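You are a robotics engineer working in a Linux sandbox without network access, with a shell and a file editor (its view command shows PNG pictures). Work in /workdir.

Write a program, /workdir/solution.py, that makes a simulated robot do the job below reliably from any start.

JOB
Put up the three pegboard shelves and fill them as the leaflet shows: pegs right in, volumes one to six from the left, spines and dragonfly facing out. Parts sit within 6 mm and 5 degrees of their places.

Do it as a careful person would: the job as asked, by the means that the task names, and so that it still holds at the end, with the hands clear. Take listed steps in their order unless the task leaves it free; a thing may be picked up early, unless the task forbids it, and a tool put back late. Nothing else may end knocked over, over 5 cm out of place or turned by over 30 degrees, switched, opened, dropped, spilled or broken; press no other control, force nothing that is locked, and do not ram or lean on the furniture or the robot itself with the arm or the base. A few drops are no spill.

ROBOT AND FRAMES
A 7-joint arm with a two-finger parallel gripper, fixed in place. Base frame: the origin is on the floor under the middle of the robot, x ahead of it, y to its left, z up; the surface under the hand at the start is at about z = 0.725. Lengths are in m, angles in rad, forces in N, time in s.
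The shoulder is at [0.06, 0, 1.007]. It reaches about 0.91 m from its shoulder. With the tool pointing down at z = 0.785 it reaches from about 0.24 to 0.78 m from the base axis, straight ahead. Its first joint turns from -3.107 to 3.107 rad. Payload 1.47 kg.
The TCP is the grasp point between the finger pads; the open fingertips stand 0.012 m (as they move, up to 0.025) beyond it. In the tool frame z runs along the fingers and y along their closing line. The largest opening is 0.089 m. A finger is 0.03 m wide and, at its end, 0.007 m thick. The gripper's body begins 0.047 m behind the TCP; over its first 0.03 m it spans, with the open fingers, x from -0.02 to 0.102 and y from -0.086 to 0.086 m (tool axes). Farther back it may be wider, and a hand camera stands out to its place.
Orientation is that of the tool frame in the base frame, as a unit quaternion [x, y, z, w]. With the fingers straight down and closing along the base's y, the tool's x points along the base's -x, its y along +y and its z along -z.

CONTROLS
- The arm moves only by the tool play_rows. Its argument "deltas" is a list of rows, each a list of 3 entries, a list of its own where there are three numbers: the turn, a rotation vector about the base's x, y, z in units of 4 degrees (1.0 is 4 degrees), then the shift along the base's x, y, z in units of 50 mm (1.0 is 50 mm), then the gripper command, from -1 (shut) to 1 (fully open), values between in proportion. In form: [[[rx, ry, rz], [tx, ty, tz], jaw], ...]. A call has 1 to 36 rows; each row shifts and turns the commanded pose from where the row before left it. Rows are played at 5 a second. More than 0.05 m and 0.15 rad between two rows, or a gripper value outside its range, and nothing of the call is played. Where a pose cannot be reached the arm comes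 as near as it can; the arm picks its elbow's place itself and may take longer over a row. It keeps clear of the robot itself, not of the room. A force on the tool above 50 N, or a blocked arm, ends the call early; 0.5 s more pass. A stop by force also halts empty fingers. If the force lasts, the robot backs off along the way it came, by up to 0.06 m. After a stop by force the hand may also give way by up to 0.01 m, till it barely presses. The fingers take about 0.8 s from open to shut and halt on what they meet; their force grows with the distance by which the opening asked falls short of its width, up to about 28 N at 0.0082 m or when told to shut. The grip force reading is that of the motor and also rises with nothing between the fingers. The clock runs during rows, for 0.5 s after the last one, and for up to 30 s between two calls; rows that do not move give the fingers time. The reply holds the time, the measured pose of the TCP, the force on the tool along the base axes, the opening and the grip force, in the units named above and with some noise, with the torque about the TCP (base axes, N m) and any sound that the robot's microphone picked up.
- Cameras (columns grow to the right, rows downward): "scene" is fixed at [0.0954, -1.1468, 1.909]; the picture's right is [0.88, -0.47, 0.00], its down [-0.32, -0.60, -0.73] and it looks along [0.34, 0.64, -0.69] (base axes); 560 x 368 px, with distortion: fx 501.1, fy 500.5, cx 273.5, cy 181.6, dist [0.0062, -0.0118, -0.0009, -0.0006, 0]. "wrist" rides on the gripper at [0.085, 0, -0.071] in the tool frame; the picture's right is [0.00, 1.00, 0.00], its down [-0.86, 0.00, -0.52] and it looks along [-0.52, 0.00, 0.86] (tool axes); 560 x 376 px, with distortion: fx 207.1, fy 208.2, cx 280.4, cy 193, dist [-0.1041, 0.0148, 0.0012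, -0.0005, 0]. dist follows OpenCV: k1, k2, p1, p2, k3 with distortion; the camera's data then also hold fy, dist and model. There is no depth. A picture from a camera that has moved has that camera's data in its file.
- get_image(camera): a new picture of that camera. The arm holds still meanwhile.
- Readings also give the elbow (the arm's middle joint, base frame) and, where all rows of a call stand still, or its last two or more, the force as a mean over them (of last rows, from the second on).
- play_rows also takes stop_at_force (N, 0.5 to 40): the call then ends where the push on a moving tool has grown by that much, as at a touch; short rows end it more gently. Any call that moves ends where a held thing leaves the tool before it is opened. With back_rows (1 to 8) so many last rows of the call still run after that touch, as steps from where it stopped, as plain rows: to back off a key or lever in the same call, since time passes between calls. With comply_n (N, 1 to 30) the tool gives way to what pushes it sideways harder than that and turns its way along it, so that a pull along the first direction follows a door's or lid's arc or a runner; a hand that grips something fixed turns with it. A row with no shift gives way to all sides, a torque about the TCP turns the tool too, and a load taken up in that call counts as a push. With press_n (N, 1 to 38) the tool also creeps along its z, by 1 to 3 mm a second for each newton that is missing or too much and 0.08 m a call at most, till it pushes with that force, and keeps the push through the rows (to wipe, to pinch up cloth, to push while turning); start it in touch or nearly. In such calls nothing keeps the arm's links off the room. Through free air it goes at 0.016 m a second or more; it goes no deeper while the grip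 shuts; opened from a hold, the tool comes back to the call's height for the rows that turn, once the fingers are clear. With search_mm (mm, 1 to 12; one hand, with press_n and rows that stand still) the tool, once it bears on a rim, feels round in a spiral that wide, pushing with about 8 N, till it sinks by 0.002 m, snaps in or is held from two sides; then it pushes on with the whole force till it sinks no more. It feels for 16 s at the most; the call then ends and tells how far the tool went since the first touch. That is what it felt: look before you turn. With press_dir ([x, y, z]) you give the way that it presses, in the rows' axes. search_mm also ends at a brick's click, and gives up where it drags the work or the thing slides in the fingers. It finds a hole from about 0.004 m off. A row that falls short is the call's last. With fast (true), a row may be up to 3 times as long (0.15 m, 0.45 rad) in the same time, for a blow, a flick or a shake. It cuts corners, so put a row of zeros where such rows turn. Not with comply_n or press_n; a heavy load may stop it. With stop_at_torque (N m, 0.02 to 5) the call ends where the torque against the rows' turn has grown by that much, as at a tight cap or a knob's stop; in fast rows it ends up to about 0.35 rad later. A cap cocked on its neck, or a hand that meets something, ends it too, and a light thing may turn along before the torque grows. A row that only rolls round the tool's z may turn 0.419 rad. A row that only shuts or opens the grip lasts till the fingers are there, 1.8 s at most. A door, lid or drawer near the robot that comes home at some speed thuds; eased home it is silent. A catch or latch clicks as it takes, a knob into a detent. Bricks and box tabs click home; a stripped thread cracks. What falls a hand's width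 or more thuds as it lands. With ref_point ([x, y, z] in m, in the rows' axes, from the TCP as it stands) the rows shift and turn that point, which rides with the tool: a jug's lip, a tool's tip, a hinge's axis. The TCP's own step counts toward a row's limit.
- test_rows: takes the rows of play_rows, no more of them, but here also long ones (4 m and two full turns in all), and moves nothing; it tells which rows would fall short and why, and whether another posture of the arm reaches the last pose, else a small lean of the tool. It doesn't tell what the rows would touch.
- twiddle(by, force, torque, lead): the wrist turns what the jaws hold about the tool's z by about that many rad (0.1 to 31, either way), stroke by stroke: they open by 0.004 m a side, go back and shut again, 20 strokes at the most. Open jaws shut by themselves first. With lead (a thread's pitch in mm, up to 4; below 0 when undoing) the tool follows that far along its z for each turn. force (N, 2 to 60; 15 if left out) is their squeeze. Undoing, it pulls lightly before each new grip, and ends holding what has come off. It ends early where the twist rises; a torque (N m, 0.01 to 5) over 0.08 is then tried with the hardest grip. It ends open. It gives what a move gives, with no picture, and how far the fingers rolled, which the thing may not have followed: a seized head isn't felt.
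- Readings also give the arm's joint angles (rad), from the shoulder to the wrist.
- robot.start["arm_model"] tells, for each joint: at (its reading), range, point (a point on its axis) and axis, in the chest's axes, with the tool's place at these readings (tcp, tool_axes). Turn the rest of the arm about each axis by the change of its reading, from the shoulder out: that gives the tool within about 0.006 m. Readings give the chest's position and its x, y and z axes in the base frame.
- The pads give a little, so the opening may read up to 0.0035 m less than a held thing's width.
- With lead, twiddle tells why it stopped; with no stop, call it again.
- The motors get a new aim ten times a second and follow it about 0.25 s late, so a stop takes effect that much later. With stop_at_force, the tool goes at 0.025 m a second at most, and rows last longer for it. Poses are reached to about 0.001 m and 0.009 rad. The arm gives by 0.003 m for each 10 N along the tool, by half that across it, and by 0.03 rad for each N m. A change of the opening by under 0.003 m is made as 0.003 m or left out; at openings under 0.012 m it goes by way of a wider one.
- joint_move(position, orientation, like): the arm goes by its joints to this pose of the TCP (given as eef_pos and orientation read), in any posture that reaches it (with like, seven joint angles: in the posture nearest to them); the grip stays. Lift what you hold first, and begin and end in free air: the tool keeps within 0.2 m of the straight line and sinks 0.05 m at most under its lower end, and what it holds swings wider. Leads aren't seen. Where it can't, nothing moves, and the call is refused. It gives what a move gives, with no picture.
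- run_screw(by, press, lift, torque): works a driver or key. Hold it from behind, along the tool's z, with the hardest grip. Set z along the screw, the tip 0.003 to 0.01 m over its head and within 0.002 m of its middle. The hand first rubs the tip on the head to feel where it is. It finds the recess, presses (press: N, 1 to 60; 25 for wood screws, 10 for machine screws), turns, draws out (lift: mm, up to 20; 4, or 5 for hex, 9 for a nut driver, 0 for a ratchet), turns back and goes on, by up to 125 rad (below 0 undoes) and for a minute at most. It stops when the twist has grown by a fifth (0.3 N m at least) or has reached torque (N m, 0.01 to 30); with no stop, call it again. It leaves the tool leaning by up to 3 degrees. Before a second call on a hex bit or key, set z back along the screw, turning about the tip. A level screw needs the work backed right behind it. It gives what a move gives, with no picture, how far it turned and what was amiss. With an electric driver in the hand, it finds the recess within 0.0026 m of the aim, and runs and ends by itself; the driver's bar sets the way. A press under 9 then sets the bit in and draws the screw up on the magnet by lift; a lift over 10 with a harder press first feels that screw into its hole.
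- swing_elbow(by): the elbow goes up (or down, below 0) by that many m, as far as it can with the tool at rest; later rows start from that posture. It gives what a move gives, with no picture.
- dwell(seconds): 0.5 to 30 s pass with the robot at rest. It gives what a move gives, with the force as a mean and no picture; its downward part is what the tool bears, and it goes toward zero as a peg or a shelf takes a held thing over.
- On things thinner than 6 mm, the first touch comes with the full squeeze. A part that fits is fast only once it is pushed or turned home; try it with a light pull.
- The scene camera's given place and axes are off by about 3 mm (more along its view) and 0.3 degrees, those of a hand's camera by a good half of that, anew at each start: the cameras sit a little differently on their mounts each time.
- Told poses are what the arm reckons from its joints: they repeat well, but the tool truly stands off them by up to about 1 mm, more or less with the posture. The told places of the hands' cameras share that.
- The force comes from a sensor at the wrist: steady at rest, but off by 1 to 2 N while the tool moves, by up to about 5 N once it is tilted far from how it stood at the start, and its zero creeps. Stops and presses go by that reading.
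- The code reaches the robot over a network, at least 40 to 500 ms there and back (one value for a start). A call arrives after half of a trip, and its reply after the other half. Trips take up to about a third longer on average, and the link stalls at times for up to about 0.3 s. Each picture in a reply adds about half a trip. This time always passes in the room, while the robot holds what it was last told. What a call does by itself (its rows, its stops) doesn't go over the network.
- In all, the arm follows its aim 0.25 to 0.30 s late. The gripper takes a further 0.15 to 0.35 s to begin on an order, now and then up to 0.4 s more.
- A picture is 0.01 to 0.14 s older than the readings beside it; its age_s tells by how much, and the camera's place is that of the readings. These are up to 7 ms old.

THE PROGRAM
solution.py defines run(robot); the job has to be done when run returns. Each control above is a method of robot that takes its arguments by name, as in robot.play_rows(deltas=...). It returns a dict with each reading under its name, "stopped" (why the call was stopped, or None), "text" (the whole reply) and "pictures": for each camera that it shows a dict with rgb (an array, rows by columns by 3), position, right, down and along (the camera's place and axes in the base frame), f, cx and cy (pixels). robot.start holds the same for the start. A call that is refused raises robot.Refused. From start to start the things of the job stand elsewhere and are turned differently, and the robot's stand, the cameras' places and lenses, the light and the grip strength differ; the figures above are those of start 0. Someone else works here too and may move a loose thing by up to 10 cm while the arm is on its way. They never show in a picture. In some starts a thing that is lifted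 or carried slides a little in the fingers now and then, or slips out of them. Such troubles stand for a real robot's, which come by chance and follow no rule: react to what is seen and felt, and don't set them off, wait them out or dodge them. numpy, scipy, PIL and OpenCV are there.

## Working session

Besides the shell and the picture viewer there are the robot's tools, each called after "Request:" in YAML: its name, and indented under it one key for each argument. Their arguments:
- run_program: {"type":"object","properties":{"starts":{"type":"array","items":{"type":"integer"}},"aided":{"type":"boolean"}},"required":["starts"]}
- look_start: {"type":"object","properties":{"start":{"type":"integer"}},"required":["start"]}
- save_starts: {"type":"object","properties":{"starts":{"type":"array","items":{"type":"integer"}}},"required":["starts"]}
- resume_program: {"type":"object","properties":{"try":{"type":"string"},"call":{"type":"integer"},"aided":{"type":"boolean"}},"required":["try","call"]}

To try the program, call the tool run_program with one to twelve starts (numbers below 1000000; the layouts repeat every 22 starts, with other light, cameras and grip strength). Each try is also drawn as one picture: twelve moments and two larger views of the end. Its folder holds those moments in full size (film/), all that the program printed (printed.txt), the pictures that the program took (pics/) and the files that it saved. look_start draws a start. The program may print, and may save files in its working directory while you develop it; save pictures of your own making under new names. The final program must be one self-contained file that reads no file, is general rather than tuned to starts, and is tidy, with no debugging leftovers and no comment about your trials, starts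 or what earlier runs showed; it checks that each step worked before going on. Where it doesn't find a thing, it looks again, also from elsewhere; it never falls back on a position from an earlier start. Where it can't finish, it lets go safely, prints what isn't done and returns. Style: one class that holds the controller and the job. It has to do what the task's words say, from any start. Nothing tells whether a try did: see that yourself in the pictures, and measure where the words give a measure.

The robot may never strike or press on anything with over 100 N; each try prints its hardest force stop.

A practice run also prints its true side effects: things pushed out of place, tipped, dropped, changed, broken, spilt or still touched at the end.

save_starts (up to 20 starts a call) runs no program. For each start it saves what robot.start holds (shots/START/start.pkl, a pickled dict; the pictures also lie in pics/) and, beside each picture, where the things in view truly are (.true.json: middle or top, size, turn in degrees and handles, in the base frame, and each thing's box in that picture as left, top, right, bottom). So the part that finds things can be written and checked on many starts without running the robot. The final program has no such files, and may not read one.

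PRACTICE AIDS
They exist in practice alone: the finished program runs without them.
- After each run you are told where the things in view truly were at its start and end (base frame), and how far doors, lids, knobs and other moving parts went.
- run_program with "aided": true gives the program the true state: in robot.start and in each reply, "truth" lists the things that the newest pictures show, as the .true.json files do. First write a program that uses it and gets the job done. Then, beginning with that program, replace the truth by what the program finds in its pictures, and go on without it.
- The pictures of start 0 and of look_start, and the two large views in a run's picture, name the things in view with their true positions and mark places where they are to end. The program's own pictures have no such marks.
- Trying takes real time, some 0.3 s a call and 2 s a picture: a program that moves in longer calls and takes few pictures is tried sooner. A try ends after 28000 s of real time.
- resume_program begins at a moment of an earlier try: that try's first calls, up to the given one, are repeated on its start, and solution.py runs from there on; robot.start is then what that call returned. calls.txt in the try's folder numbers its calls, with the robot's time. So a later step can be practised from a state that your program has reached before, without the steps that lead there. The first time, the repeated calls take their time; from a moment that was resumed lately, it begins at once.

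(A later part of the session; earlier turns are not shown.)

```bash
cd /workdir && cat src/c_vision.py src/d_search.py
```

```text
    # ---------------------------------------------------------------- pictures

    def view_from(self, picture):
        """A wrist picture with what the edge search needs."""
        told = np.eye(4)
        told[:3] = np.array([picture[key] for key in ('right', 'down', 'along', 'position')]).T
        told[:3, :3] = Rotation.from_matrix(told[:3, :3]).as_matrix()
        light = cv2.GaussianBlur(picture['rgb'].astype(np.float32) + 12, (0, 0), 0.7)
        view = Record(told=told, T=told @ self.mount, level=np.log(light), dist=np.array(picture['dist'], float),
                      focal=np.array([picture['f'], picture['fy']]), centre=np.array([picture['cx'], picture['cy']]),
                      layers=[light] + [cv2.Scharr(light, cv2.CV_32F, dx, 1 - dx, scale=1 / 32) for dx in (1, 0)],
                      colour=cv2.blur(picture['rgb'].astype(np.float32), (3, 3)), tool=self.T)
        view.free = self.free_of_hand(view)
        return view

    def free_of_hand(self, view):
        """The pixels in which the gripper does not show; the fingers do not count while they hold something."""
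        key = round(self.width / 0.002), not self.held
        if key not in self.masks:
            mask = self.ranges(view, posed(view.tool, hand_boxes(self.width)[6 if self.held else 0:10])) > 0.99
            self.masks[key] = cv2.erode(mask.astype(np.uint8), np.ones((7, 7)), borderValue=0) > 0
        return self.masks[key]

    @staticmethod
    def ranges(view, boxes):
        """For each pixel the distance to the nearest of the boxes, up to a metre."""
        height, width = view.level.shape[:2]
        pixels = np.stack(np.meshgrid(np.arange(0.5, width, 2.0), np.arange(0.5, height, 2.0)), -1)
        flat = cv2.undistortPoints((pixels.reshape(-1, 1, 2) - view.centre) / view.focal, np.eye(3), view.dist)
        far = carried(view.T, unit(np.c_[flat[:, 0], np.ones(len(flat))]))
        found = np.concatenate([sight(view.T[:3, 3], some, boxes) for some in np.array_split(far, 40)])
        return cv2.resize(found.reshape(pixels.shape[:2]), (width, height), interpolation=cv2.INTER_NEAREST)

    @staticmethod
    def project(view, points):
        local = (points - view.T[:3, 3]) @ view.T[:3, :3]
        x, y = np.moveaxis(local[..., :2] / np.maximum(local[..., 2:], 1e-4), -1, 0)
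        k1, k2, p1, p2, k3 = view.dist
        r2 = np.minimum(x * x + y * y, 4.5)
        gain = 1 + r2 * (k1 + r2 * (k2 + r2 * k3))
        return np.stack([x * gain + 2 * p1 * x * y + p2 * (r2 + 2 * x * x),
                         y * gain + 2 * p2 * x * y + p1 * (r2 + 2 * y * y)], -1) * view.focal + view.centre

    @staticmethod
    def in_picture(view, pixels):
        height, width = view.free.shape
        return view.free[np.clip(pixels[..., 1], 0, height - 1).astype(int),
                         np.clip(pixels[..., 0], 0, width - 1).astype(int)]

    def seen(self, view, points, screens):
        ok = self.in_picture(view, self.project(view, points))
        if ok.any() and len(screens):
            ok[ok] = sight(view.T[:3, 3], points[ok], screens) > 0.99
        return ok

    def colour_of(self, points, normal, views, screens):
        """Log colours of surface points, freed of the camera's cast, from all views that show them."""
        found = [np.zeros((0, 3))]
        for view in views:
            ok = self.seen(view, points, screens)
            if normal is not None:
                ok &= unit(view.T[:3, 3] - points) @ normal > 0.2
            u, v = self.project(view, points[ok]).round().astype(int).T
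            found.append(np.log(view.colour[v, u] + 5) - self.cast)
        return np.vstack(found)

    # ------------------------------------------------------------- edge models

    def edge_peaks(self, edges, T, view, screens, reach):
        """Looks across each visible edge sample and lists the strongest steps in colour near it."""
        points = carried(T, edges[:, :3])
        toward = unit(view.T[:3, 3] - points)
        ok, along = showing(edges, toward @ T[:3, :3], 0.08)
        along = along @ T[:3, :3].T
        ok[ok] = self.seen(view, points[ok], screens)
        if not ok.any():
            return None
        points, along, across = points[ok], along[ok], unit(np.cross(along, toward))[ok]
        pixels = self.project(view, points)
        run = self.project(view, points + along * MM) - pixels
        weight = np.minimum(np.linalg.norm(run, axis=1) / 0.6, 1)
        run = unit(run)
        normal = run[:, ::-1] * (1, -1)
        scale = ((self.project(view, points + across * MM) - pixels) * normal).sum(1) / MM
        count = int(min(np.abs(scale).max() * reach + 3, 45) / 0.5)
        steps = np.arange(-count, count + 1) * 0.5
        taps = (pixels[:, None, None] + steps[:, None] * normal[:, None, None]
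                + np.array([-2, 0, 2])[:, None, None] * run[:, None, None]).astype(np.float32)
        light, gx, gy = (cv2.remap(layer, taps.reshape(len(points), -1, 2), None, cv2.INTER_CUBIC)
                         .reshape(len(points), 3, -1, 3).mean(1) for layer in view.layers)
        step, astray = (gx * d[:, :1, None] + gy * d[:, 1:, None] for d in (normal, run))
        strong, light = np.linalg.norm(step, axis=2), np.maximum(light, 6)
        left, middle, right = strong[:, :-2], strong[:, 1:-1], strong[:, 2:]
        value = np.linalg.norm(step / light, axis=2) - np.linalg.norm(astray / light, axis=2)
        value = np.maximum(value[:, 1:-1] - 0.006, 0) * (middle > left) * (middle >= right)
        value *= self.in_picture(view, taps[:, 1, 1:-1])
        place = steps[1:-1] + 0.25 * (left - right) / np.minimum(left + right - 2 * middle, -1e-9)
        best = np.argsort(-value, axis=1)[:, :8]
        value = np.take_along_axis(value, best, 1)
        padding = ((0, 0), (0, 8 - best.shape[1]))
        return Record(index=np.nonzero(ok)[0], points=points, pull=across * scale[:, None], weight=weight,
                      place=np.pad(np.take_along_axis(place, best, 1), padding),
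                      value=np.pad(value / (value + 0.03), padding))

    @staticmethod
    def pixel_rates(peaks, origin):
        """How far each sample moves across its edge for a twist about the origin."""
        return np.c_[peaks.pull, np.cross(peaks.points - origin, peaks.pull)]

    @staticmethod
    def settle(rates, place, value, weight, step, blurs, prior=0.05):
        """Draws the samples to their nearest peaks, and gives the step that does it."""
        for blur in blurs:
            miss = place - (rates @ step)[:, None]
            pull = value * np.exp(-0.5 * (miss / blur) ** 2)
            total = pull.sum(1)
            trust = weight * total / (total + 0.3)
            firm = rates.T @ (rates * trust[:, None]) + prior * np.eye(len(step))
            step = step + np.linalg.solve(
                firm, rates.T @ (trust * (pull * miss).sum(1) / (total + 1e-9)) - prior * step)
        return step

    def fit(self, edges, T, views, screens, moves, loose=np.zeros((0, 6)), scales=(1.0, 0.25)):
        """Fits an edge model. The rows of moves are the twists that span the search; loose ones are only settled."""
        size = np.linalg.norm(edges[:, :3], axis=1).max()
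        result = Record(T=T, score=0.0, count=0.0)
        for scale in scales:
            span = np.vstack([moves * scale, loose])
            reach = np.linalg.norm(span[:, :3].sum(0)) + np.linalg.norm(span[:, 3:].sum(0)) * size * 0.7
            sets = [peaks for peaks in (self.edge_peaks(edges, result.T, view, screens, max(reach, 0.003))
                                        for view in views) if peaks]
            if not sets:
                return Record(T=T, score=0.0, count=0.0)
            rates = np.vstack([self.pixel_rates(peaks, result.T[:3, 3]) for peaks in sets]) @ span.T
            place, value, weight = (np.concatenate([getattr(peaks, key) for peaks in sets])
                                    for key in ('place', 'value', 'weight'))
            side = {1: 41, 2: 25, 3: 13, 4: 7}.get(len(moves), 3)
            trials = np.array(list(itertools.product(np.linspace(-1, 1, side), repeat=len(moves))), np.float32)
            trials = np.pad(trials, ((0, 0), (0, len(loose))))
            blur = np.maximum(np.linalg.norm(rates / np.r_[[side - 1] * len(moves), [1.5] * len(loose)], axis=1), 0.7)
            some = slice(None, None, len(rates) // 400 + 1)
            bins = np.arange(-48, 48.1, 0.5, dtype=np.float32)
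            table = (value[some, :, None] * np.exp(
                -0.5 * ((bins - place[some, :, None]) / blur[some, None, None]) ** 2)).max(1) * weight[some, None]
            index = np.clip(rates[some].astype(np.float32) @ trials.T * 2 + 96.5, 0, 192).astype(np.int32)
            step = trials[np.take_along_axis(table, index, 1).sum(0).argmax()]
            step = self.settle(rates, place, value, weight, step, [blur[:, None]] * 2 + [0.8] * 4)
            miss = place - (rates @ step)[:, None]
            score = (value * np.exp(-0.5 * (miss / 0.8) ** 2)).max(1) @ weight / (weight.sum() + 10)
            result = Record(T=twisted(result.T, step @ span), score=score, count=weight.sum())
        return result

    @staticmethod
    def flat_moves(reach, angle):
        """The twists of a thing that stands on a level surface."""
        return np.diag([reach, reach, 0, 0, 0, angle])[[0, 1, 5] if angle else [0, 1]]

    # ---------------------------------------------------------------- pegboard

    def find_pegboard(self, view):
        """A first guess of the pegboard's pose from the pattern of its dark holes, or None."""
        grey = view.level.mean(2)
        spots = cv2.GaussianBlur(grey, (0, 0), 7) - cv2.GaussianBlur(grey, (0, 0), 2)
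        spots = np.clip(spots, -0.05, 0.15) * view.free
        holes = grid_mm([0], HOLE_COLUMNS, HOLE_ROWS)
        places = grid_mm(np.arange(700, 930, 4), np.arange(-300, 300, 4), [TABLE / MM])
        best, found = 0.06, None
        for yaw in np.arange(-10, 10.1, 1.0) * DEG:
            pixels = self.project(view, places[:, None] + carried(turn(EZ * yaw), holes)).astype(np.float32)
            score = cv2.remap(spots, pixels, None, cv2.INTER_LINEAR).mean(1)
            if score.max() > best:
                best, found = score.max(), shift(places[score.argmax()]) @ turn(EZ * yaw)
        return found

    def calibrate(self, T, views):
        """Fits the pegboard's pose and the camera's seat on the hand together to the holes."""
        T = self.fit(PEGBOARD_EDGES, T, views, [], self.flat_moves(0.006, 1.5 * DEG)).T
        own = np.diag([0.01, 0.01, 0.002, 0, 0, 0.03])[[0, 1, 2, 5]]
        seat = np.diag([0.0015] * 3 + [0.003] * 3)
        start, step = T, np.zeros(10)
        for blurs in ([2.0, 1.5, 1.2], [1.2, 1.0], [0.8] * 3):
            rates, sets = [], []
            for view in views:
                peaks = self.edge_peaks(PEGBOARD_EDGES, T, view, [], 0.005)
                if peaks:
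                    axes = np.kron(np.eye(2), view.T[:3, :3])
                    rates.append(np.c_[self.pixel_rates(peaks, T[:3, 3]) @ own.T,
                                       -self.pixel_rates(peaks, view.T[:3, 3]) @ axes @ seat])
                    sets.append(peaks)
            rates = np.vstack(rates)
            place, value, weight = (np.concatenate([getattr(peaks, key) for peaks in sets])
                                    for key in ('place', 'value', 'weight'))
            step = self.settle(rates, place + (rates @ step)[:, None], value, weight, step, blurs, prior=6.0)
            T = twisted(start, step[:4] @ own)
            self.mount = twisted(np.eye(4), step[4:] @ seat)
            for view in views:
                view.T = view.told @ self.mount
        between = carried(T, grid_mm([0], HOLE_COLUMNS[1:] - 40, HOLE_ROWS[1:] + 30))
        grey = np.median(self.colour_of(between, -T[:3, 0], views, []), axis=0)
        self.cast = self.cast + grey - grey.mean()
        return T
    # -------------------------------------------------------- looking for parts

    def plane_views(self, views, area, z, screens, from_z):
        """Each view's picture laid on a level plane, with a weight that is zero where screens show."""
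        (x0, y0), (x1, y1) = area
        xs, ys = np.arange(x0, x1, CELL), np.arange(y0, y1, CELL)
        plane = np.stack(np.broadcast_arrays(xs, ys[:, None], z), -1).astype(np.float32)
        outlines = [corners(box) for box in screens]
        for view in views:
            eye = view.T[:3, 3]
            if eye[2] < z + 0.05:
                continue
            pixels = self.project(view, plane).astype(np.float32)
            free = self.in_picture(view, pixels).astype(np.uint8)
            for points in outlines:
                if points[:, 2].max() > from_z and points[:, 2].min() < eye[2] - 0.03:
                    drop = eye[2] - np.clip(points[:, 2:], from_z, eye[2] - 0.03)
                    shadow = (eye[:2] + (points[:, :2] - eye[:2]) * (eye[2] - z) / drop - (x0, y0)) / CELL
                    cv2.fillConvexPoly(free, cv2.convexHull(shadow.round().astype(np.int32)), 0)
            steep = (eye[2] - z) ** 2 / ((plane - eye) ** 2).sum(2)
            weight = cv2.erode(free, np.ones((3, 3))) * np.clip(steep * 2 - 0.4, 0, 1)
            yield cv2.remap(view.level, pixels, None, cv2.INTER_LINEAR), weight.astype(np.float32)

    @staticmethod
    def summits(score, apart, count):
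        """The cells of the highest local maxima."""
        top = (score >= cv2.dilate(score, np.ones((apart, apart)))) & (score > 0.01)
        cells = np.argwhere(top)
        return cells[np.argsort(-score[top])[:count]]

    def rectangle_spots(self, views, area, z, size, screens, count):
        """Places (x, y, yaw of the long side) at which the views agree on a level rectangle."""
        second = fourth = 0j
        total = 0.7
        for level, weight in self.plane_views(views, area, z, screens, z + 0.004):
            gx, gy = (cv2.Scharr(level, cv2.CV_32F, dx, 1 - dx, scale=1 / 32) for dx in (1, 0))
            double = (gx * gx - gy * gy).sum(2) + 2j * (gx * gy).sum(2)
            strength = np.sqrt(np.abs(double))
            double /= strength ** 2 + 1e-9
            weight_here = weight * strength / (strength + 0.04)
            second, fourth = second + weight_here * double, fourth + weight_here * double ** 2
            total = total + weight
        if np.isscalar(total):
            return []
        pad = int(np.hypot(*size) / CELL / 2) + 2
        second, fourth = (np.pad(sums / total, pad).astype(np.complex64) for sums in (second, fourth))
        rows, columns = total.shape
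        yaws = np.arange(0, np.pi, min(5 * DEG, 0.009 / size[0]))
        best, best_yaw = np.zeros(total.shape, np.float32), np.zeros(total.shape)
        for yaw in yaws:
            long = np.array([np.cos(yaw), np.sin(yaw)])
            short = np.array([-long[1], long[0]])
            common, signed = 0.6 * (fourth * np.exp(-4j * yaw)).real, (second * np.exp(-2j * yaw)).real
            score = 0
            for response, along, out, taps, share in ((common - signed, long * size[0], short * size[1], 10, 0.3),
                                                      (common + signed, short * size[1], long * size[0], 3, 0.2)):
                response = cv2.GaussianBlur(response.astype(np.float32), (0, 0), 0.8)
                for side in (-0.5, 0.5):
                    cells = (((np.arange(taps)[:, None] + 0.5) / taps - 0.5) * along + side * out) / CELL + pad
                    mean = sum(response[j:j + rows, i:i + columns] for i, j in cells.round().astype(int)) / taps
                    score = score + share * np.sqrt(np.maximum(mean, 0))
            best_yaw[score > best] = yaw
            best = np.maximum(best, score)
        return [(area[0][0] + i * CELL, area[0][1] + j * CELL, best_yaw[j, i])
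                for j, i in self.summits(best, 11, count)]

    def blob_spots(self, views, area, screens, count):
        """Places at which all views show something darker than the surface round it, or of another tint."""
        found, total = 0.0, 0.3
        for level, weight in self.plane_views(views, area, TABLE + 0.035, screens, 0.0):
            shown = (weight > 0).astype(np.float32)
            odd = level - cv2.blur(level * shown[..., None], (61, 61)) / (cv2.blur(shown, (61, 61))[..., None] + 1e-6)
            tint = np.linalg.norm(odd[..., ::2] - odd[..., 1:2], axis=2)
            found = found + weight * np.clip(tint / 0.15 + np.maximum(-odd.mean(2), 0) / 0.5 - 0.3, 0, 1)
            total = total + weight
        if np.isscalar(total):
            return []
        score = cv2.GaussianBlur(((found / total) ** 2).astype(np.float32), (0, 0), 5)
        return [(area[0][0] + i * CELL, area[0][1] + j * CELL, 0.0) for j, i in self.summits(score, 15, count)]

    def looks_of(self, kind, T, views, screens):
        """The colour of each of a kind's marked patches; not a number where one is out of sight."""
        looks = {}
        for name, (points, normal) in KINDS[kind].patches.items():
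            found = self.colour_of(carried(T, points), None if normal is None else T[:3, :3] @ normal, views, screens)
            looks[name] = np.median(found, axis=0) if len(found) > 2 else np.full(3, np.nan)
        return looks

    def likeness(self, kind, looks):
        """How well the colours suit the kind, from 0 to 1."""
        def above(value, limit):
            return 0.95 if np.isnan(value) else float(np.clip(1 + (value - limit) / 0.15, 0, 1))

        red, green, blue = looks['body']
        if kind == 'book':
            return above(0.25 - (red - blue), 0) * above(0.15 - abs(red - green), 0)
        if kind == 'vase':
            return above(blue - red, 0.12) * above(0.25 - (blue - green), 0) * above(0.45 - (green - red), 0)
        if kind == 'plant':
            return above(looks['leaves'][1] - looks['leaves'][2], 0.15) * above(red - blue, 0.2) * above(
                looks['leaves'][1] - looks['leaves'][0], -0.05)
        if kind == 'bookend':
            return above(0.3 - abs(red - blue), 0) * above(0.1 - abs(green - (red + blue) / 2), 0)
        if kind == 'frame':
            return above(red - blue, -0.05) * above(0.22 - (red - green), 0)
        return above(red - blue, 0.15)

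    def candidates(self, kind, spots, views, screens):
        """Fits a kind at each of the spots; the best come first."""
        shape, found = KINDS[kind], []
        for x, y, yaw in spots:
            middle = np.array([x, y, TABLE + shape.height])
            near = sorted((view for view in views if self.in_picture(view, self.project(view, middle))),
                          key=lambda view: np.linalg.norm(view.T[:3, 3] - middle))[:7]
            rests = [shift(x, y, TABLE + shape.height) @ turn(EZ * (yaw + more)) @ shape.rest for more in shape.yaws]
            if self.likeness(kind, self.looks_of(kind, rests[0], near, screens)) < 0.05:
                continue
            fit = max((self.fit(shape.edges, T, near, screens, self.flat_moves(*shape.slack)) for T in rests),
                      key=lambda fit: fit.score)
            fit.kind, fit.views = kind, near
            fit.merit = fit.score * self.likeness(kind, self.looks_of(kind, fit.T, near, screens))
            found.append(fit)
        return sorted(found, key=lambda fit: -fit.merit)

    def search(self, kind, views, area, screens, count):
        """Candidates for a kind standing somewhere in the area."""
        shape = KINDS[kind]
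        if shape.top is None:
            spots = self.blob_spots(views, area, screens, count)
        else:
            spots = self.rectangle_spots(views, area, TABLE + shape.top[0], shape.top[1:], screens, count)
        return self.candidates(kind, spots, views, screens)
```

```bash
cd /workdir && cat src/d_seek.py src/e_survey.py
```

```text
    # --------------------------------------------- looking for parts in any pose

    def edge_volume(self, views, corner, cells, screens):
        """For each of the lines and each voxel, how strongly the views show an edge there that runs that way."""
        axes = [corner[k] + VOXEL * np.arange(cells[k], dtype=np.float32) for k in (2, 1, 0)]
        voxels = np.stack(np.meshgrid(*axes, indexing='ij')[::-1], -1)
        coarse = voxels[2::5, 2::5, 2::5]
        parent = np.arange(coarse[..., 0].size).reshape(coarse.shape[:3]).repeat(5, 0).repeat(5, 1).repeat(5, 2).ravel()
        found, total = np.zeros((len(LINES), parent.size), np.uint16), np.ones(parent.size, np.uint16)
        voxels, coarse = voxels.reshape(-1, 3), coarse.reshape(-1, 1, 3)
        for view in views:
            gx, gy = (layer / view.layers[0] for layer in view.layers[1:])
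            double = (gy * gy - gx * gx).sum(2) - 2j * (gx * gy).sum(2)
            strength = np.sqrt(np.abs(double))
            double *= np.sqrt(strength / (strength + 0.04)) / (strength ** 2 + 1e-9)
            maps = np.maximum((double[..., None] * np.exp(-2j * np.pi * np.arange(12) / 12)).real, 0).astype(np.float32) ** 2
            maps = cv2.dilate(maps, np.ones((3, 3)))
            maps = (np.maximum(maps - 0.6 * cv2.blur(maps, (25, 25)), 0) * 255).astype(np.uint8)
            u, v = np.clip(self.project(view, voxels) + 0.5, 0, np.array(maps.shape[1::-1]) - 1).astype(int).T
            shown = np.nonzero(view.free[v, u] & (np.linalg.norm(voxels - view.T[:3, 3], axis=1)
                                                  < self.ranges(view, screens)[v, u] - VOXEL))[0]
            run = self.project(view, coarse + LINES * MM) - self.project(view, coarse)
            bins = np.round(np.arctan2(run[..., 1], run[..., 0]) * 12 / np.pi).astype(np.int8).T % 12
            first, block = ((v * maps.shape[1] + u) * 12)[shown], parent[shown]
            for sums, line in zip(found, bins):
                sums[shown] += maps.ravel()[first + line[block]]
            total[shown] += 1
        return (found // total).astype(np.uint8).reshape(len(LINES), *cells[::-1])

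    def volume_spots(self, kind, volume, corner, leanings, count):
        """The poses at which a kind's edges, as they show from above, meet the most in an edge volume.

        Each leaning is a direction that points down, with the heights of the lowest point to be tried.
        """
        edges, radius = KINDS[kind].edges, np.linalg.norm(KINDS[kind].half)
        pad = int(radius / VOXEL) + 2
        windows = np.lib.stride_tricks.sliding_window_view(
            np.pad(volume, ((0, 0), (0, 2 * pad), (pad, pad), (pad, pad))), volume.shape[2:], (2, 3))
        best, which, poses = np.zeros(volume.shape[2:], np.float32), np.zeros(volume.shape[2:], int), []
        for down, heights in leanings:
            lean = attitude(down)
            shown, along = showing(edges, -down, 0.2)
            some = np.nonzero(shown)[0][np.linspace(0, shown.sum() - 1, min(shown.sum(), 48)).astype(int)]
            lean[2, 3] = (edges[:, :3] @ down).max()
            still = kind in ROUND and abs(down[2]) > 0.999
            for yaw in np.arange(0, 2 * np.pi, 7 if still else max(0.009 / radius, 5 * DEG)):
                T = turn(EZ * yaw) @ lean
                x, y, z = np.round(carried(T, edges[some, :3]) / VOXEL).astype(int).T
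                line = np.abs(along[some] @ T[:3, :3].T @ LINES.T).argmax(1)
                for level in np.round(np.array(heights) / VOXEL).astype(int):
                    score = windows[line, z + level, y + pad, x + pad].sum(0, np.uint16) / np.float32(255 * (len(some) + 6))
                    which[score > best] = len(poses)
                    np.maximum(best, score, out=best)
                    poses.append(moved(T, z=level * VOXEL))
        return [moved(poses[which[j, i]], corner + VOXEL * np.array([i, j, 0])) for j, i in self.summits(best, 5, count)]

    def sightings(self, thing, views, floor, extent):
        """Fits of a thing in any pose on or above an area of a floor; the best come first, and no two are alike."""
        kind, screens = thing.kind, self.world(thing).boxes[1:]
        cells = np.ceil(np.r_[2 * np.array(extent), 0.135] / VOXEL / 5).astype(int) * 5
        corner = floor[:3, 3] - np.r_[extent, 0]
        volume = self.edge_volume(views, corner, cells, screens)
        stances = [down for down in STANCES[kind] if kind not in SLABS or down.min() < 0]
        low = [down for down in downs(kind) if np.abs(down) @ thing.shape.half < thing.shape.half.min() + 0.02]
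        found, kept = [], []
        for moves, count, leanings in (
                (self.flat_moves(0.005, 5 * DEG), 12, [(down, [0]) for down in stances]),
                (ALL_MOVES, 12, [(down, np.arange(0.008, 0.11, 0.006)) for down in stances]),
                (ALL_MOVES, 16, [(down, [0]) for down in downs(kind)] + [(down, [0.008, 0.016]) for down in low])):
            found += [self.rated(thing, self.fit(thing.shape.edges, T, views, screens, moves).T, views, floor)
                      for T in self.volume_spots(kind, volume, corner, leanings, count)]
        for fit in sorted(found, key=lambda fit: -fit.merit):
            if all(np.linalg.norm((fit.T - other.T)[:3, 3]) > 0.02 for other in kept):
                kept.append(fit)
        return kept

    @staticmethod
    def rested(thing, T, floor):
        """A pose set square on a floor if it is nearly so, and whether it was; a round thing is rolled so that y is level."""
        T = inverse(floor) @ T
        if thing.kind == 'peg':
            T = T @ turn(EX * np.arctan2(-T[2, 1], T[2, 2]))
        elif thing.kind in ROUND:
            T = T @ turn(EZ * np.arctan2(-T[2, 1], -T[2, 0]))
        down = T[:3, :3] @ max(STANCES[thing.kind], key=lambda down: -T[2, :3] @ down)
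        level = shift(T[:3, 3]) @ attitude(down) @ shift(-T[:3, 3]) @ T
        lowest = carried(level, thing.shape.edges[:, :3])[:, 2].min()
        resting = -down[2] > np.cos(2 * DEG + 0.002 / thing.shape.half.max()) and abs(lowest) < 0.003
        return floor @ (moved(level, z=-lowest) if resting else T), resting

    def rated(self, thing, T, views, floor):
        """A thing's fit at about a pose, with a merit that also counts its colours and how it meets the room."""
        boxes = self.world(thing).boxes
        T, resting = self.rested(thing, T, floor)
        fit = self.fit(thing.shape.edges, T, views, boxes[1:], self.flat_moves(0.001, DEG), scales=(1.0,))
        inside = np.einsum('bji,bnj->bni', boxes[:, :3, :3], carried(fit.T, thing.shape.edges[:, :3]) - boxes[:, None, :3, 3])
        depth = (boxes[:, None, 3, :3] - np.abs(inside)).min(2).max(0)
        looks = self.looks_of(thing.kind, fit.T, views, boxes[1:])
        fit.parts = (self.likeness(thing.kind, looks), self.cover_likeness(thing, looks), np.mean(depth > 0.005), depth.max(), resting)  #D
        fit.merit = (fit.score * self.likeness(thing.kind, looks) * self.cover_likeness(thing, looks)
                     * np.exp(-8 * np.mean(depth > 0.005) - 100 * max(-0.004 - depth.max(), 0)) + 0.03 * resting)
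        return fit

    @staticmethod
    def cover_likeness(thing, looks):
        """How well the tint of the covers suits a volume, from 0 to 1."""
        sides = [looks[side] for side in ('left', 'right') if side in looks and not np.isnan(looks[side][0])]
        if not sides:
            return 0.8 if thing.kind == 'book' else 1.0
        seen, known = np.mean(sides, axis=0), COVERS[thing.name]
        seen, known = seen - seen.mean(), known - known.mean()
        miss = np.linalg.norm(seen - known * np.clip(seen @ known / (known @ known), 0.4, 1.4))
        return float(np.clip(1.4 - 4 * miss, 0.2, 1))

    def print_evidence(self, thing, T, views, screens):
        """How well the prints that show bear out a pose: above 0 if they do, below if they do not."""
        total, sign = 0.0, -1 if thing.name == PALE_VOLUME else 1
        for on, beside, normal, contrast in thing.shape.marks:
            found, weights = 0.0, 1e-6
            for view in views:
                way = view.T[:3, 3] - carried(T, on.mean(0))
                inked, plain = (self.colour_of(carried(T, points), T[:3, :3] @ normal, [view], screens) for points in (on, beside))
                if len(inked) + len(plain) > 0.9 * (len(on) + len(beside)):
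                    weight = (0.3 * way @ T[:3, :3] @ normal / (way @ way)) ** 2
                    found, weights = found + weight * sign * (inked.mean() - plain.mean()) / contrast, weights + weight
            total += (np.clip(found / weights, -1, 1) - 0.5) * min(weights / 0.3, 1)
        return total

    def right_way_round(self, thing, T, views):
        """Of the half turns that keep a thing's outline, the one that its edges and its prints bear out best."""
        screens = self.world(thing).boxes[1:]

        def merit(T):
            return (self.fit(thing.shape.edges, T, views, screens, self.flat_moves(0.001, 0), scales=(1.0,)).score
                    + 0.15 * self.print_evidence(thing, T, views, screens)
                    - 0.004 * np.linalg.norm(twist_between(thing.last, T)[3:]))

        return max((T @ flip for flip in FLIPS), key=merit) if thing.kind in SLABS else T

    def polished(self, thing, T, views, floor):
        """The best fit of a thing near a pose, which may be well off along one of its axes or the wrong way round."""
        edges, screens = thing.shape.edges, self.world(thing).boxes[1:]
        best = self.fit(edges, T, views, screens, ALL_MOVES)
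        for moves in [np.r_[axis * 0.022, 0, 0, 0][None] for axis in T[:3, :3].T] + [ALL_MOVES * 1.5, ALL_MOVES * 0.5]:
            best = max(best, self.fit(edges, best.T, views, screens, moves, ALL_MOVES[3:] * 0.3 * (len(moves) == 1)),
                       key=lambda fit: fit.score)
        return self.rated(thing, self.right_way_round(thing, best.T, views), views, floor)

    def haunts(self, point):
        """The areas in which to look for what was last at a point, the likeliest first, as floor and half sizes."""
        x, y, _ = carried(inverse(self.board), point) / MM
        middles = [(np.clip(x, -480, -100), np.clip(y, -800, 330))]
        middles += sorted(itertools.product((-450, -130), (-800, -430, -60, 300)),
                          key=lambda middle: np.hypot(middle[0] - x, middle[1] - y))
        found = [(self.board @ shift(x * MM, y * MM), (0.24, 0.24)) for x, y in middles]
        for shelf in (thing for thing in self.things if thing.kind.endswith('board') and thing.placed):
            offset = carried(inverse(shelf.T), point)
            gap = (np.abs(offset) - shelf.shape.half)[:2].max()
            found.insert(len(found) if gap > 0.12 or offset[2] < 0 else int(gap > 0),
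                         (shelf.T @ shift(z=0.008), shelf.shape.half[:2] + 0.04))
        return found

    def look_over(self, floor):
        """Pictures of an area from all sides. Whatever they do not show at its known pose counts as lost."""
        self.set_jaws(OPENING)
        point = floor[:3, 3] + 0.02 * EZ
        views = (self.views_of(point, 0.36, TABLE_SIDES) if floor[2, 3] < TABLE + 0.01
                 else self.views_of(point, 0.28, SHELF_SIDES, heading(self.board)))
        for thing in self.things:
            if thing.T is not None and np.linalg.norm(thing.T[:3, 3] - point) < 0.3 and not (
                    thing.kind in HOLDERS and thing.placed):
                fit = self.refit(thing, views)
                if fit.count > 150 and fit.score < 0.3:
                    self.lose(thing, thing.T)
                elif fit.count > 150 and np.linalg.norm((fit.T - thing.T)[:3, 3]) > 0.003:
                    thing.T, thing.placed = fit.T, False
        return views

    def seek(self, thing):
        """Looks for a lost thing, first round where it was last known, and measures it from near by."""
        best = Record(merit=0.0)
        self.log('SEEK', thing.name, thing.last[:3, 3].round(3))  #D
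        for count, (floor, extent) in enumerate(self.haunts(thing.last[:3, 3])):
            views = self.look_over(floor)
            for fit in self.sightings(thing, views, floor, extent)[:2] if views else ():
                if best.merit < 0.45 and fit.merit > max(0.28, best.merit - 0.05):
                    near = self.views_of(fit.T[:3, 3], 0.19 + 0.4 * thing.shape.half.max(), CLOSE_SIDES)
                    self.log('sighted', fit.T[:3, 3].round(3), round(fit.merit, 2), round(fit.score, 2))  #D
                    best = max(best, self.polished(thing, fit.T, views + near, floor), key=lambda fit: fit.merit)
            if best.merit > max(0.45 - 0.015 * count, 0.33):
                thing.T, thing.movable = best.T, True
                self.log('FOUND', thing.name, best.T[:3, 3].round(3), 'up', best.T[2, :3].round(2), round(best.merit, 2), np.round(best.parts, 2), self.truly(best.T, thing))  #D
                self.checkpoint('sought ' + thing.name)  #D
                return
        thing.setbacks += SETBACKS // 2
        raise RuntimeError(f'the {thing.name} was not found')
    # ------------------------------------------------------------------ survey

    def look_from(self, eye, tilt, yaw=0.0, roll=0.0):
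        """Takes a picture with the camera at a place; None if the arm cannot get there."""
        T = slant(tilt * DEG, yaw * DEG) @ turn(EZ * roll * DEG)
        T[:3, 3] = eye - T[:3, :3] @ CAMERA
        if self.judge(posed(T, self.airborne()), self.world(), 0.015)[0]:
            return None
        try:
            self.go_to_start([T])
        except RuntimeError:
            return None
        return self.look()

    def locate_pegboard(self):
        """Finds the pegboard, which also places the furniture round it."""
        for y in (0.0, -0.12, 0.1):
            view = self.look_from(np.array([0.5, y, 1.2]), 60)
            guess = view and self.find_pegboard(view)
            if guess is not None:
                break
        else:
            raise RuntimeError('the pegboard was not found')
        bare = self.fixed
        self.fixed = np.concatenate([bare, posed(guess, np.concatenate([FURNITURE, CLUTTER]))])
        views = [view] + [self.look_from(carried(guess, np.array(eye) * MM), *angles) for eye, angles in (
            ((-230, 120, 370), (50, 10, -80)), ((-170, 0, 300), (85, 0, 0)), ((-230, -120, 370), (50, -10, 80)))]
        return bare, guess, [view for view in views if view]

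    def survey(self):
        """Finds the pegboard and all parts from a sweep over the table."""
        bare, guess, views = self.locate_pegboard()
        sweep = [(x, y) for k, y in enumerate((-380, -170, 40, 210, 350)) for x in (-450, -290, -110)[::(-1) ** k]]
        views += filter(None, [self.look_from(carried(guess, np.array([x, y, 385]) * MM), 22 + (x > -200) * 6)
                               for x, y in sweep])
        self.board = self.calibrate(guess, views)
        self.board[2, 3] = TABLE
        self.fixed = np.concatenate([bare, posed(self.board, FURNITURE)])
        self.log('pegboard', self.board[:3, 3].round(4), heading(self.board), twist_between(np.eye(4), self.mount).round(4), self.cast)  #D
        self.things = [self.new_thing(*step) for step in LEAFLET]
        self.find_all(views)

    def new_thing(self, name, kind, place, yaw):
        """A part not yet found. The pegs have play in their holes, so all that they carry sags a little."""
        goal = shift(np.array(place) * MM)
        if kind != 'peg':
            goal = moved(goal, z=goal[0, 3] * SAG - 0.0007) @ turn(-EY * SAG)
        return Record(name=name, kind=kind, shape=KINDS[kind], T=None, placed=False, movable=False, tries=0,
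                      setbacks=0, last=shift(0.5), goal=self.board @ goal @ turn(EZ * yaw * DEG))

    def screens(self, *left_out):
        """Everything that hides or confuses a part on the table."""
        return np.concatenate([self.world(*left_out).boxes[1:], posed(self.board, NOT_TABLE)])

    def table_area(self):
        return (self.board[0, 3] - 0.6, self.board[1, 3] - 0.56), (self.board[0, 3] + 0.11, self.board[1, 3] + 0.49)

    def best_fits(self, kind, count, views, area, screens, spots=12):
        """Up to count good candidates that stand in nothing else."""
        found, solid = [], screens[screens[:, 3, :3].min(1) > 0.0045]
        for fit in self.search(kind, views, area, screens, spots):
            box = posed(fit.T, KINDS[kind].box)
            if len(found) < count and fit.merit > 0.34 and box_gaps(box, solid).min() > -0.012:
                found.append(fit)
                solid = np.concatenate([solid, box])
        return found

    def find_all(self, views):
        for kind in ('book', 'long board', 'short board', 'peg', 'vase', 'plant', 'bookend', 'frame'):
            things = [thing for thing in self.things if thing.kind == kind]
            fits = self.best_fits(kind, len(things), views, self.table_area(), self.screens())
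            if kind == 'book':
                things = self.tell_volumes(things, fits)
            elif kind == 'bookend':
                fits.sort(key=lambda fit: -fit.T[0, 0])
            else:
                fits.sort(key=lambda fit: -fit.T[1, 3])
            for thing, fit in zip(things, fits):
                thing.T, thing.movable = fit.T, kind not in ('peg', 'long board', 'short board')
                self.log('found', thing.name, fit.T[:3, 3].round(4), round(heading(fit.T) / DEG, 1), round(fit.merit, 2))  #D
        for thing in self.things:
            if thing.T is not None and not thing.movable:
                self.fixed = np.concatenate([self.fixed, posed(thing.T, HOLDERS[thing.kind])])

    def tell_volumes(self, books, fits):
        """The volumes that the fits show, told apart by their covers; also turns each fit spine to the front."""
        costs = np.zeros((len(fits), len(books)))
        for row, fit in zip(costs, fits):
            others = np.concatenate([self.screens()] + [posed(other.T, KINDS['book'].box)
                                                        for other in fits if other is not fit])
            if fit.T[0, 0] < 0:
                fit.T = fit.T @ turn(EZ * np.pi)
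            looks = self.looks_of('book', fit.T, fit.views, others)
            if looks['spine'].mean() > looks['pages'].mean() + 0.5 and np.std(looks['pages'] - looks['body']) > 0.12:
                fit.T = fit.T @ turn(EZ * np.pi)
            sides = [looks[side] for side in ('left', 'right') if not np.isnan(looks[side][0])] or [looks['spine']]
            miss = np.nan_to_num(np.mean(sides, axis=0) - looks['body']) - (list(COVERS.values()) - np.log([235, 230, 215]))
            row[:] = np.std(miss, axis=1) + 0.1 * np.abs(miss.mean(1) + 0.3)
            self.log('cover', fit.T[:2, 3].round(3), (np.mean(sides, axis=0) - looks['body']).round(2), row.round(2))  #D
        return [books[k] for k in linear_sum_assignment(costs)[1]]
```

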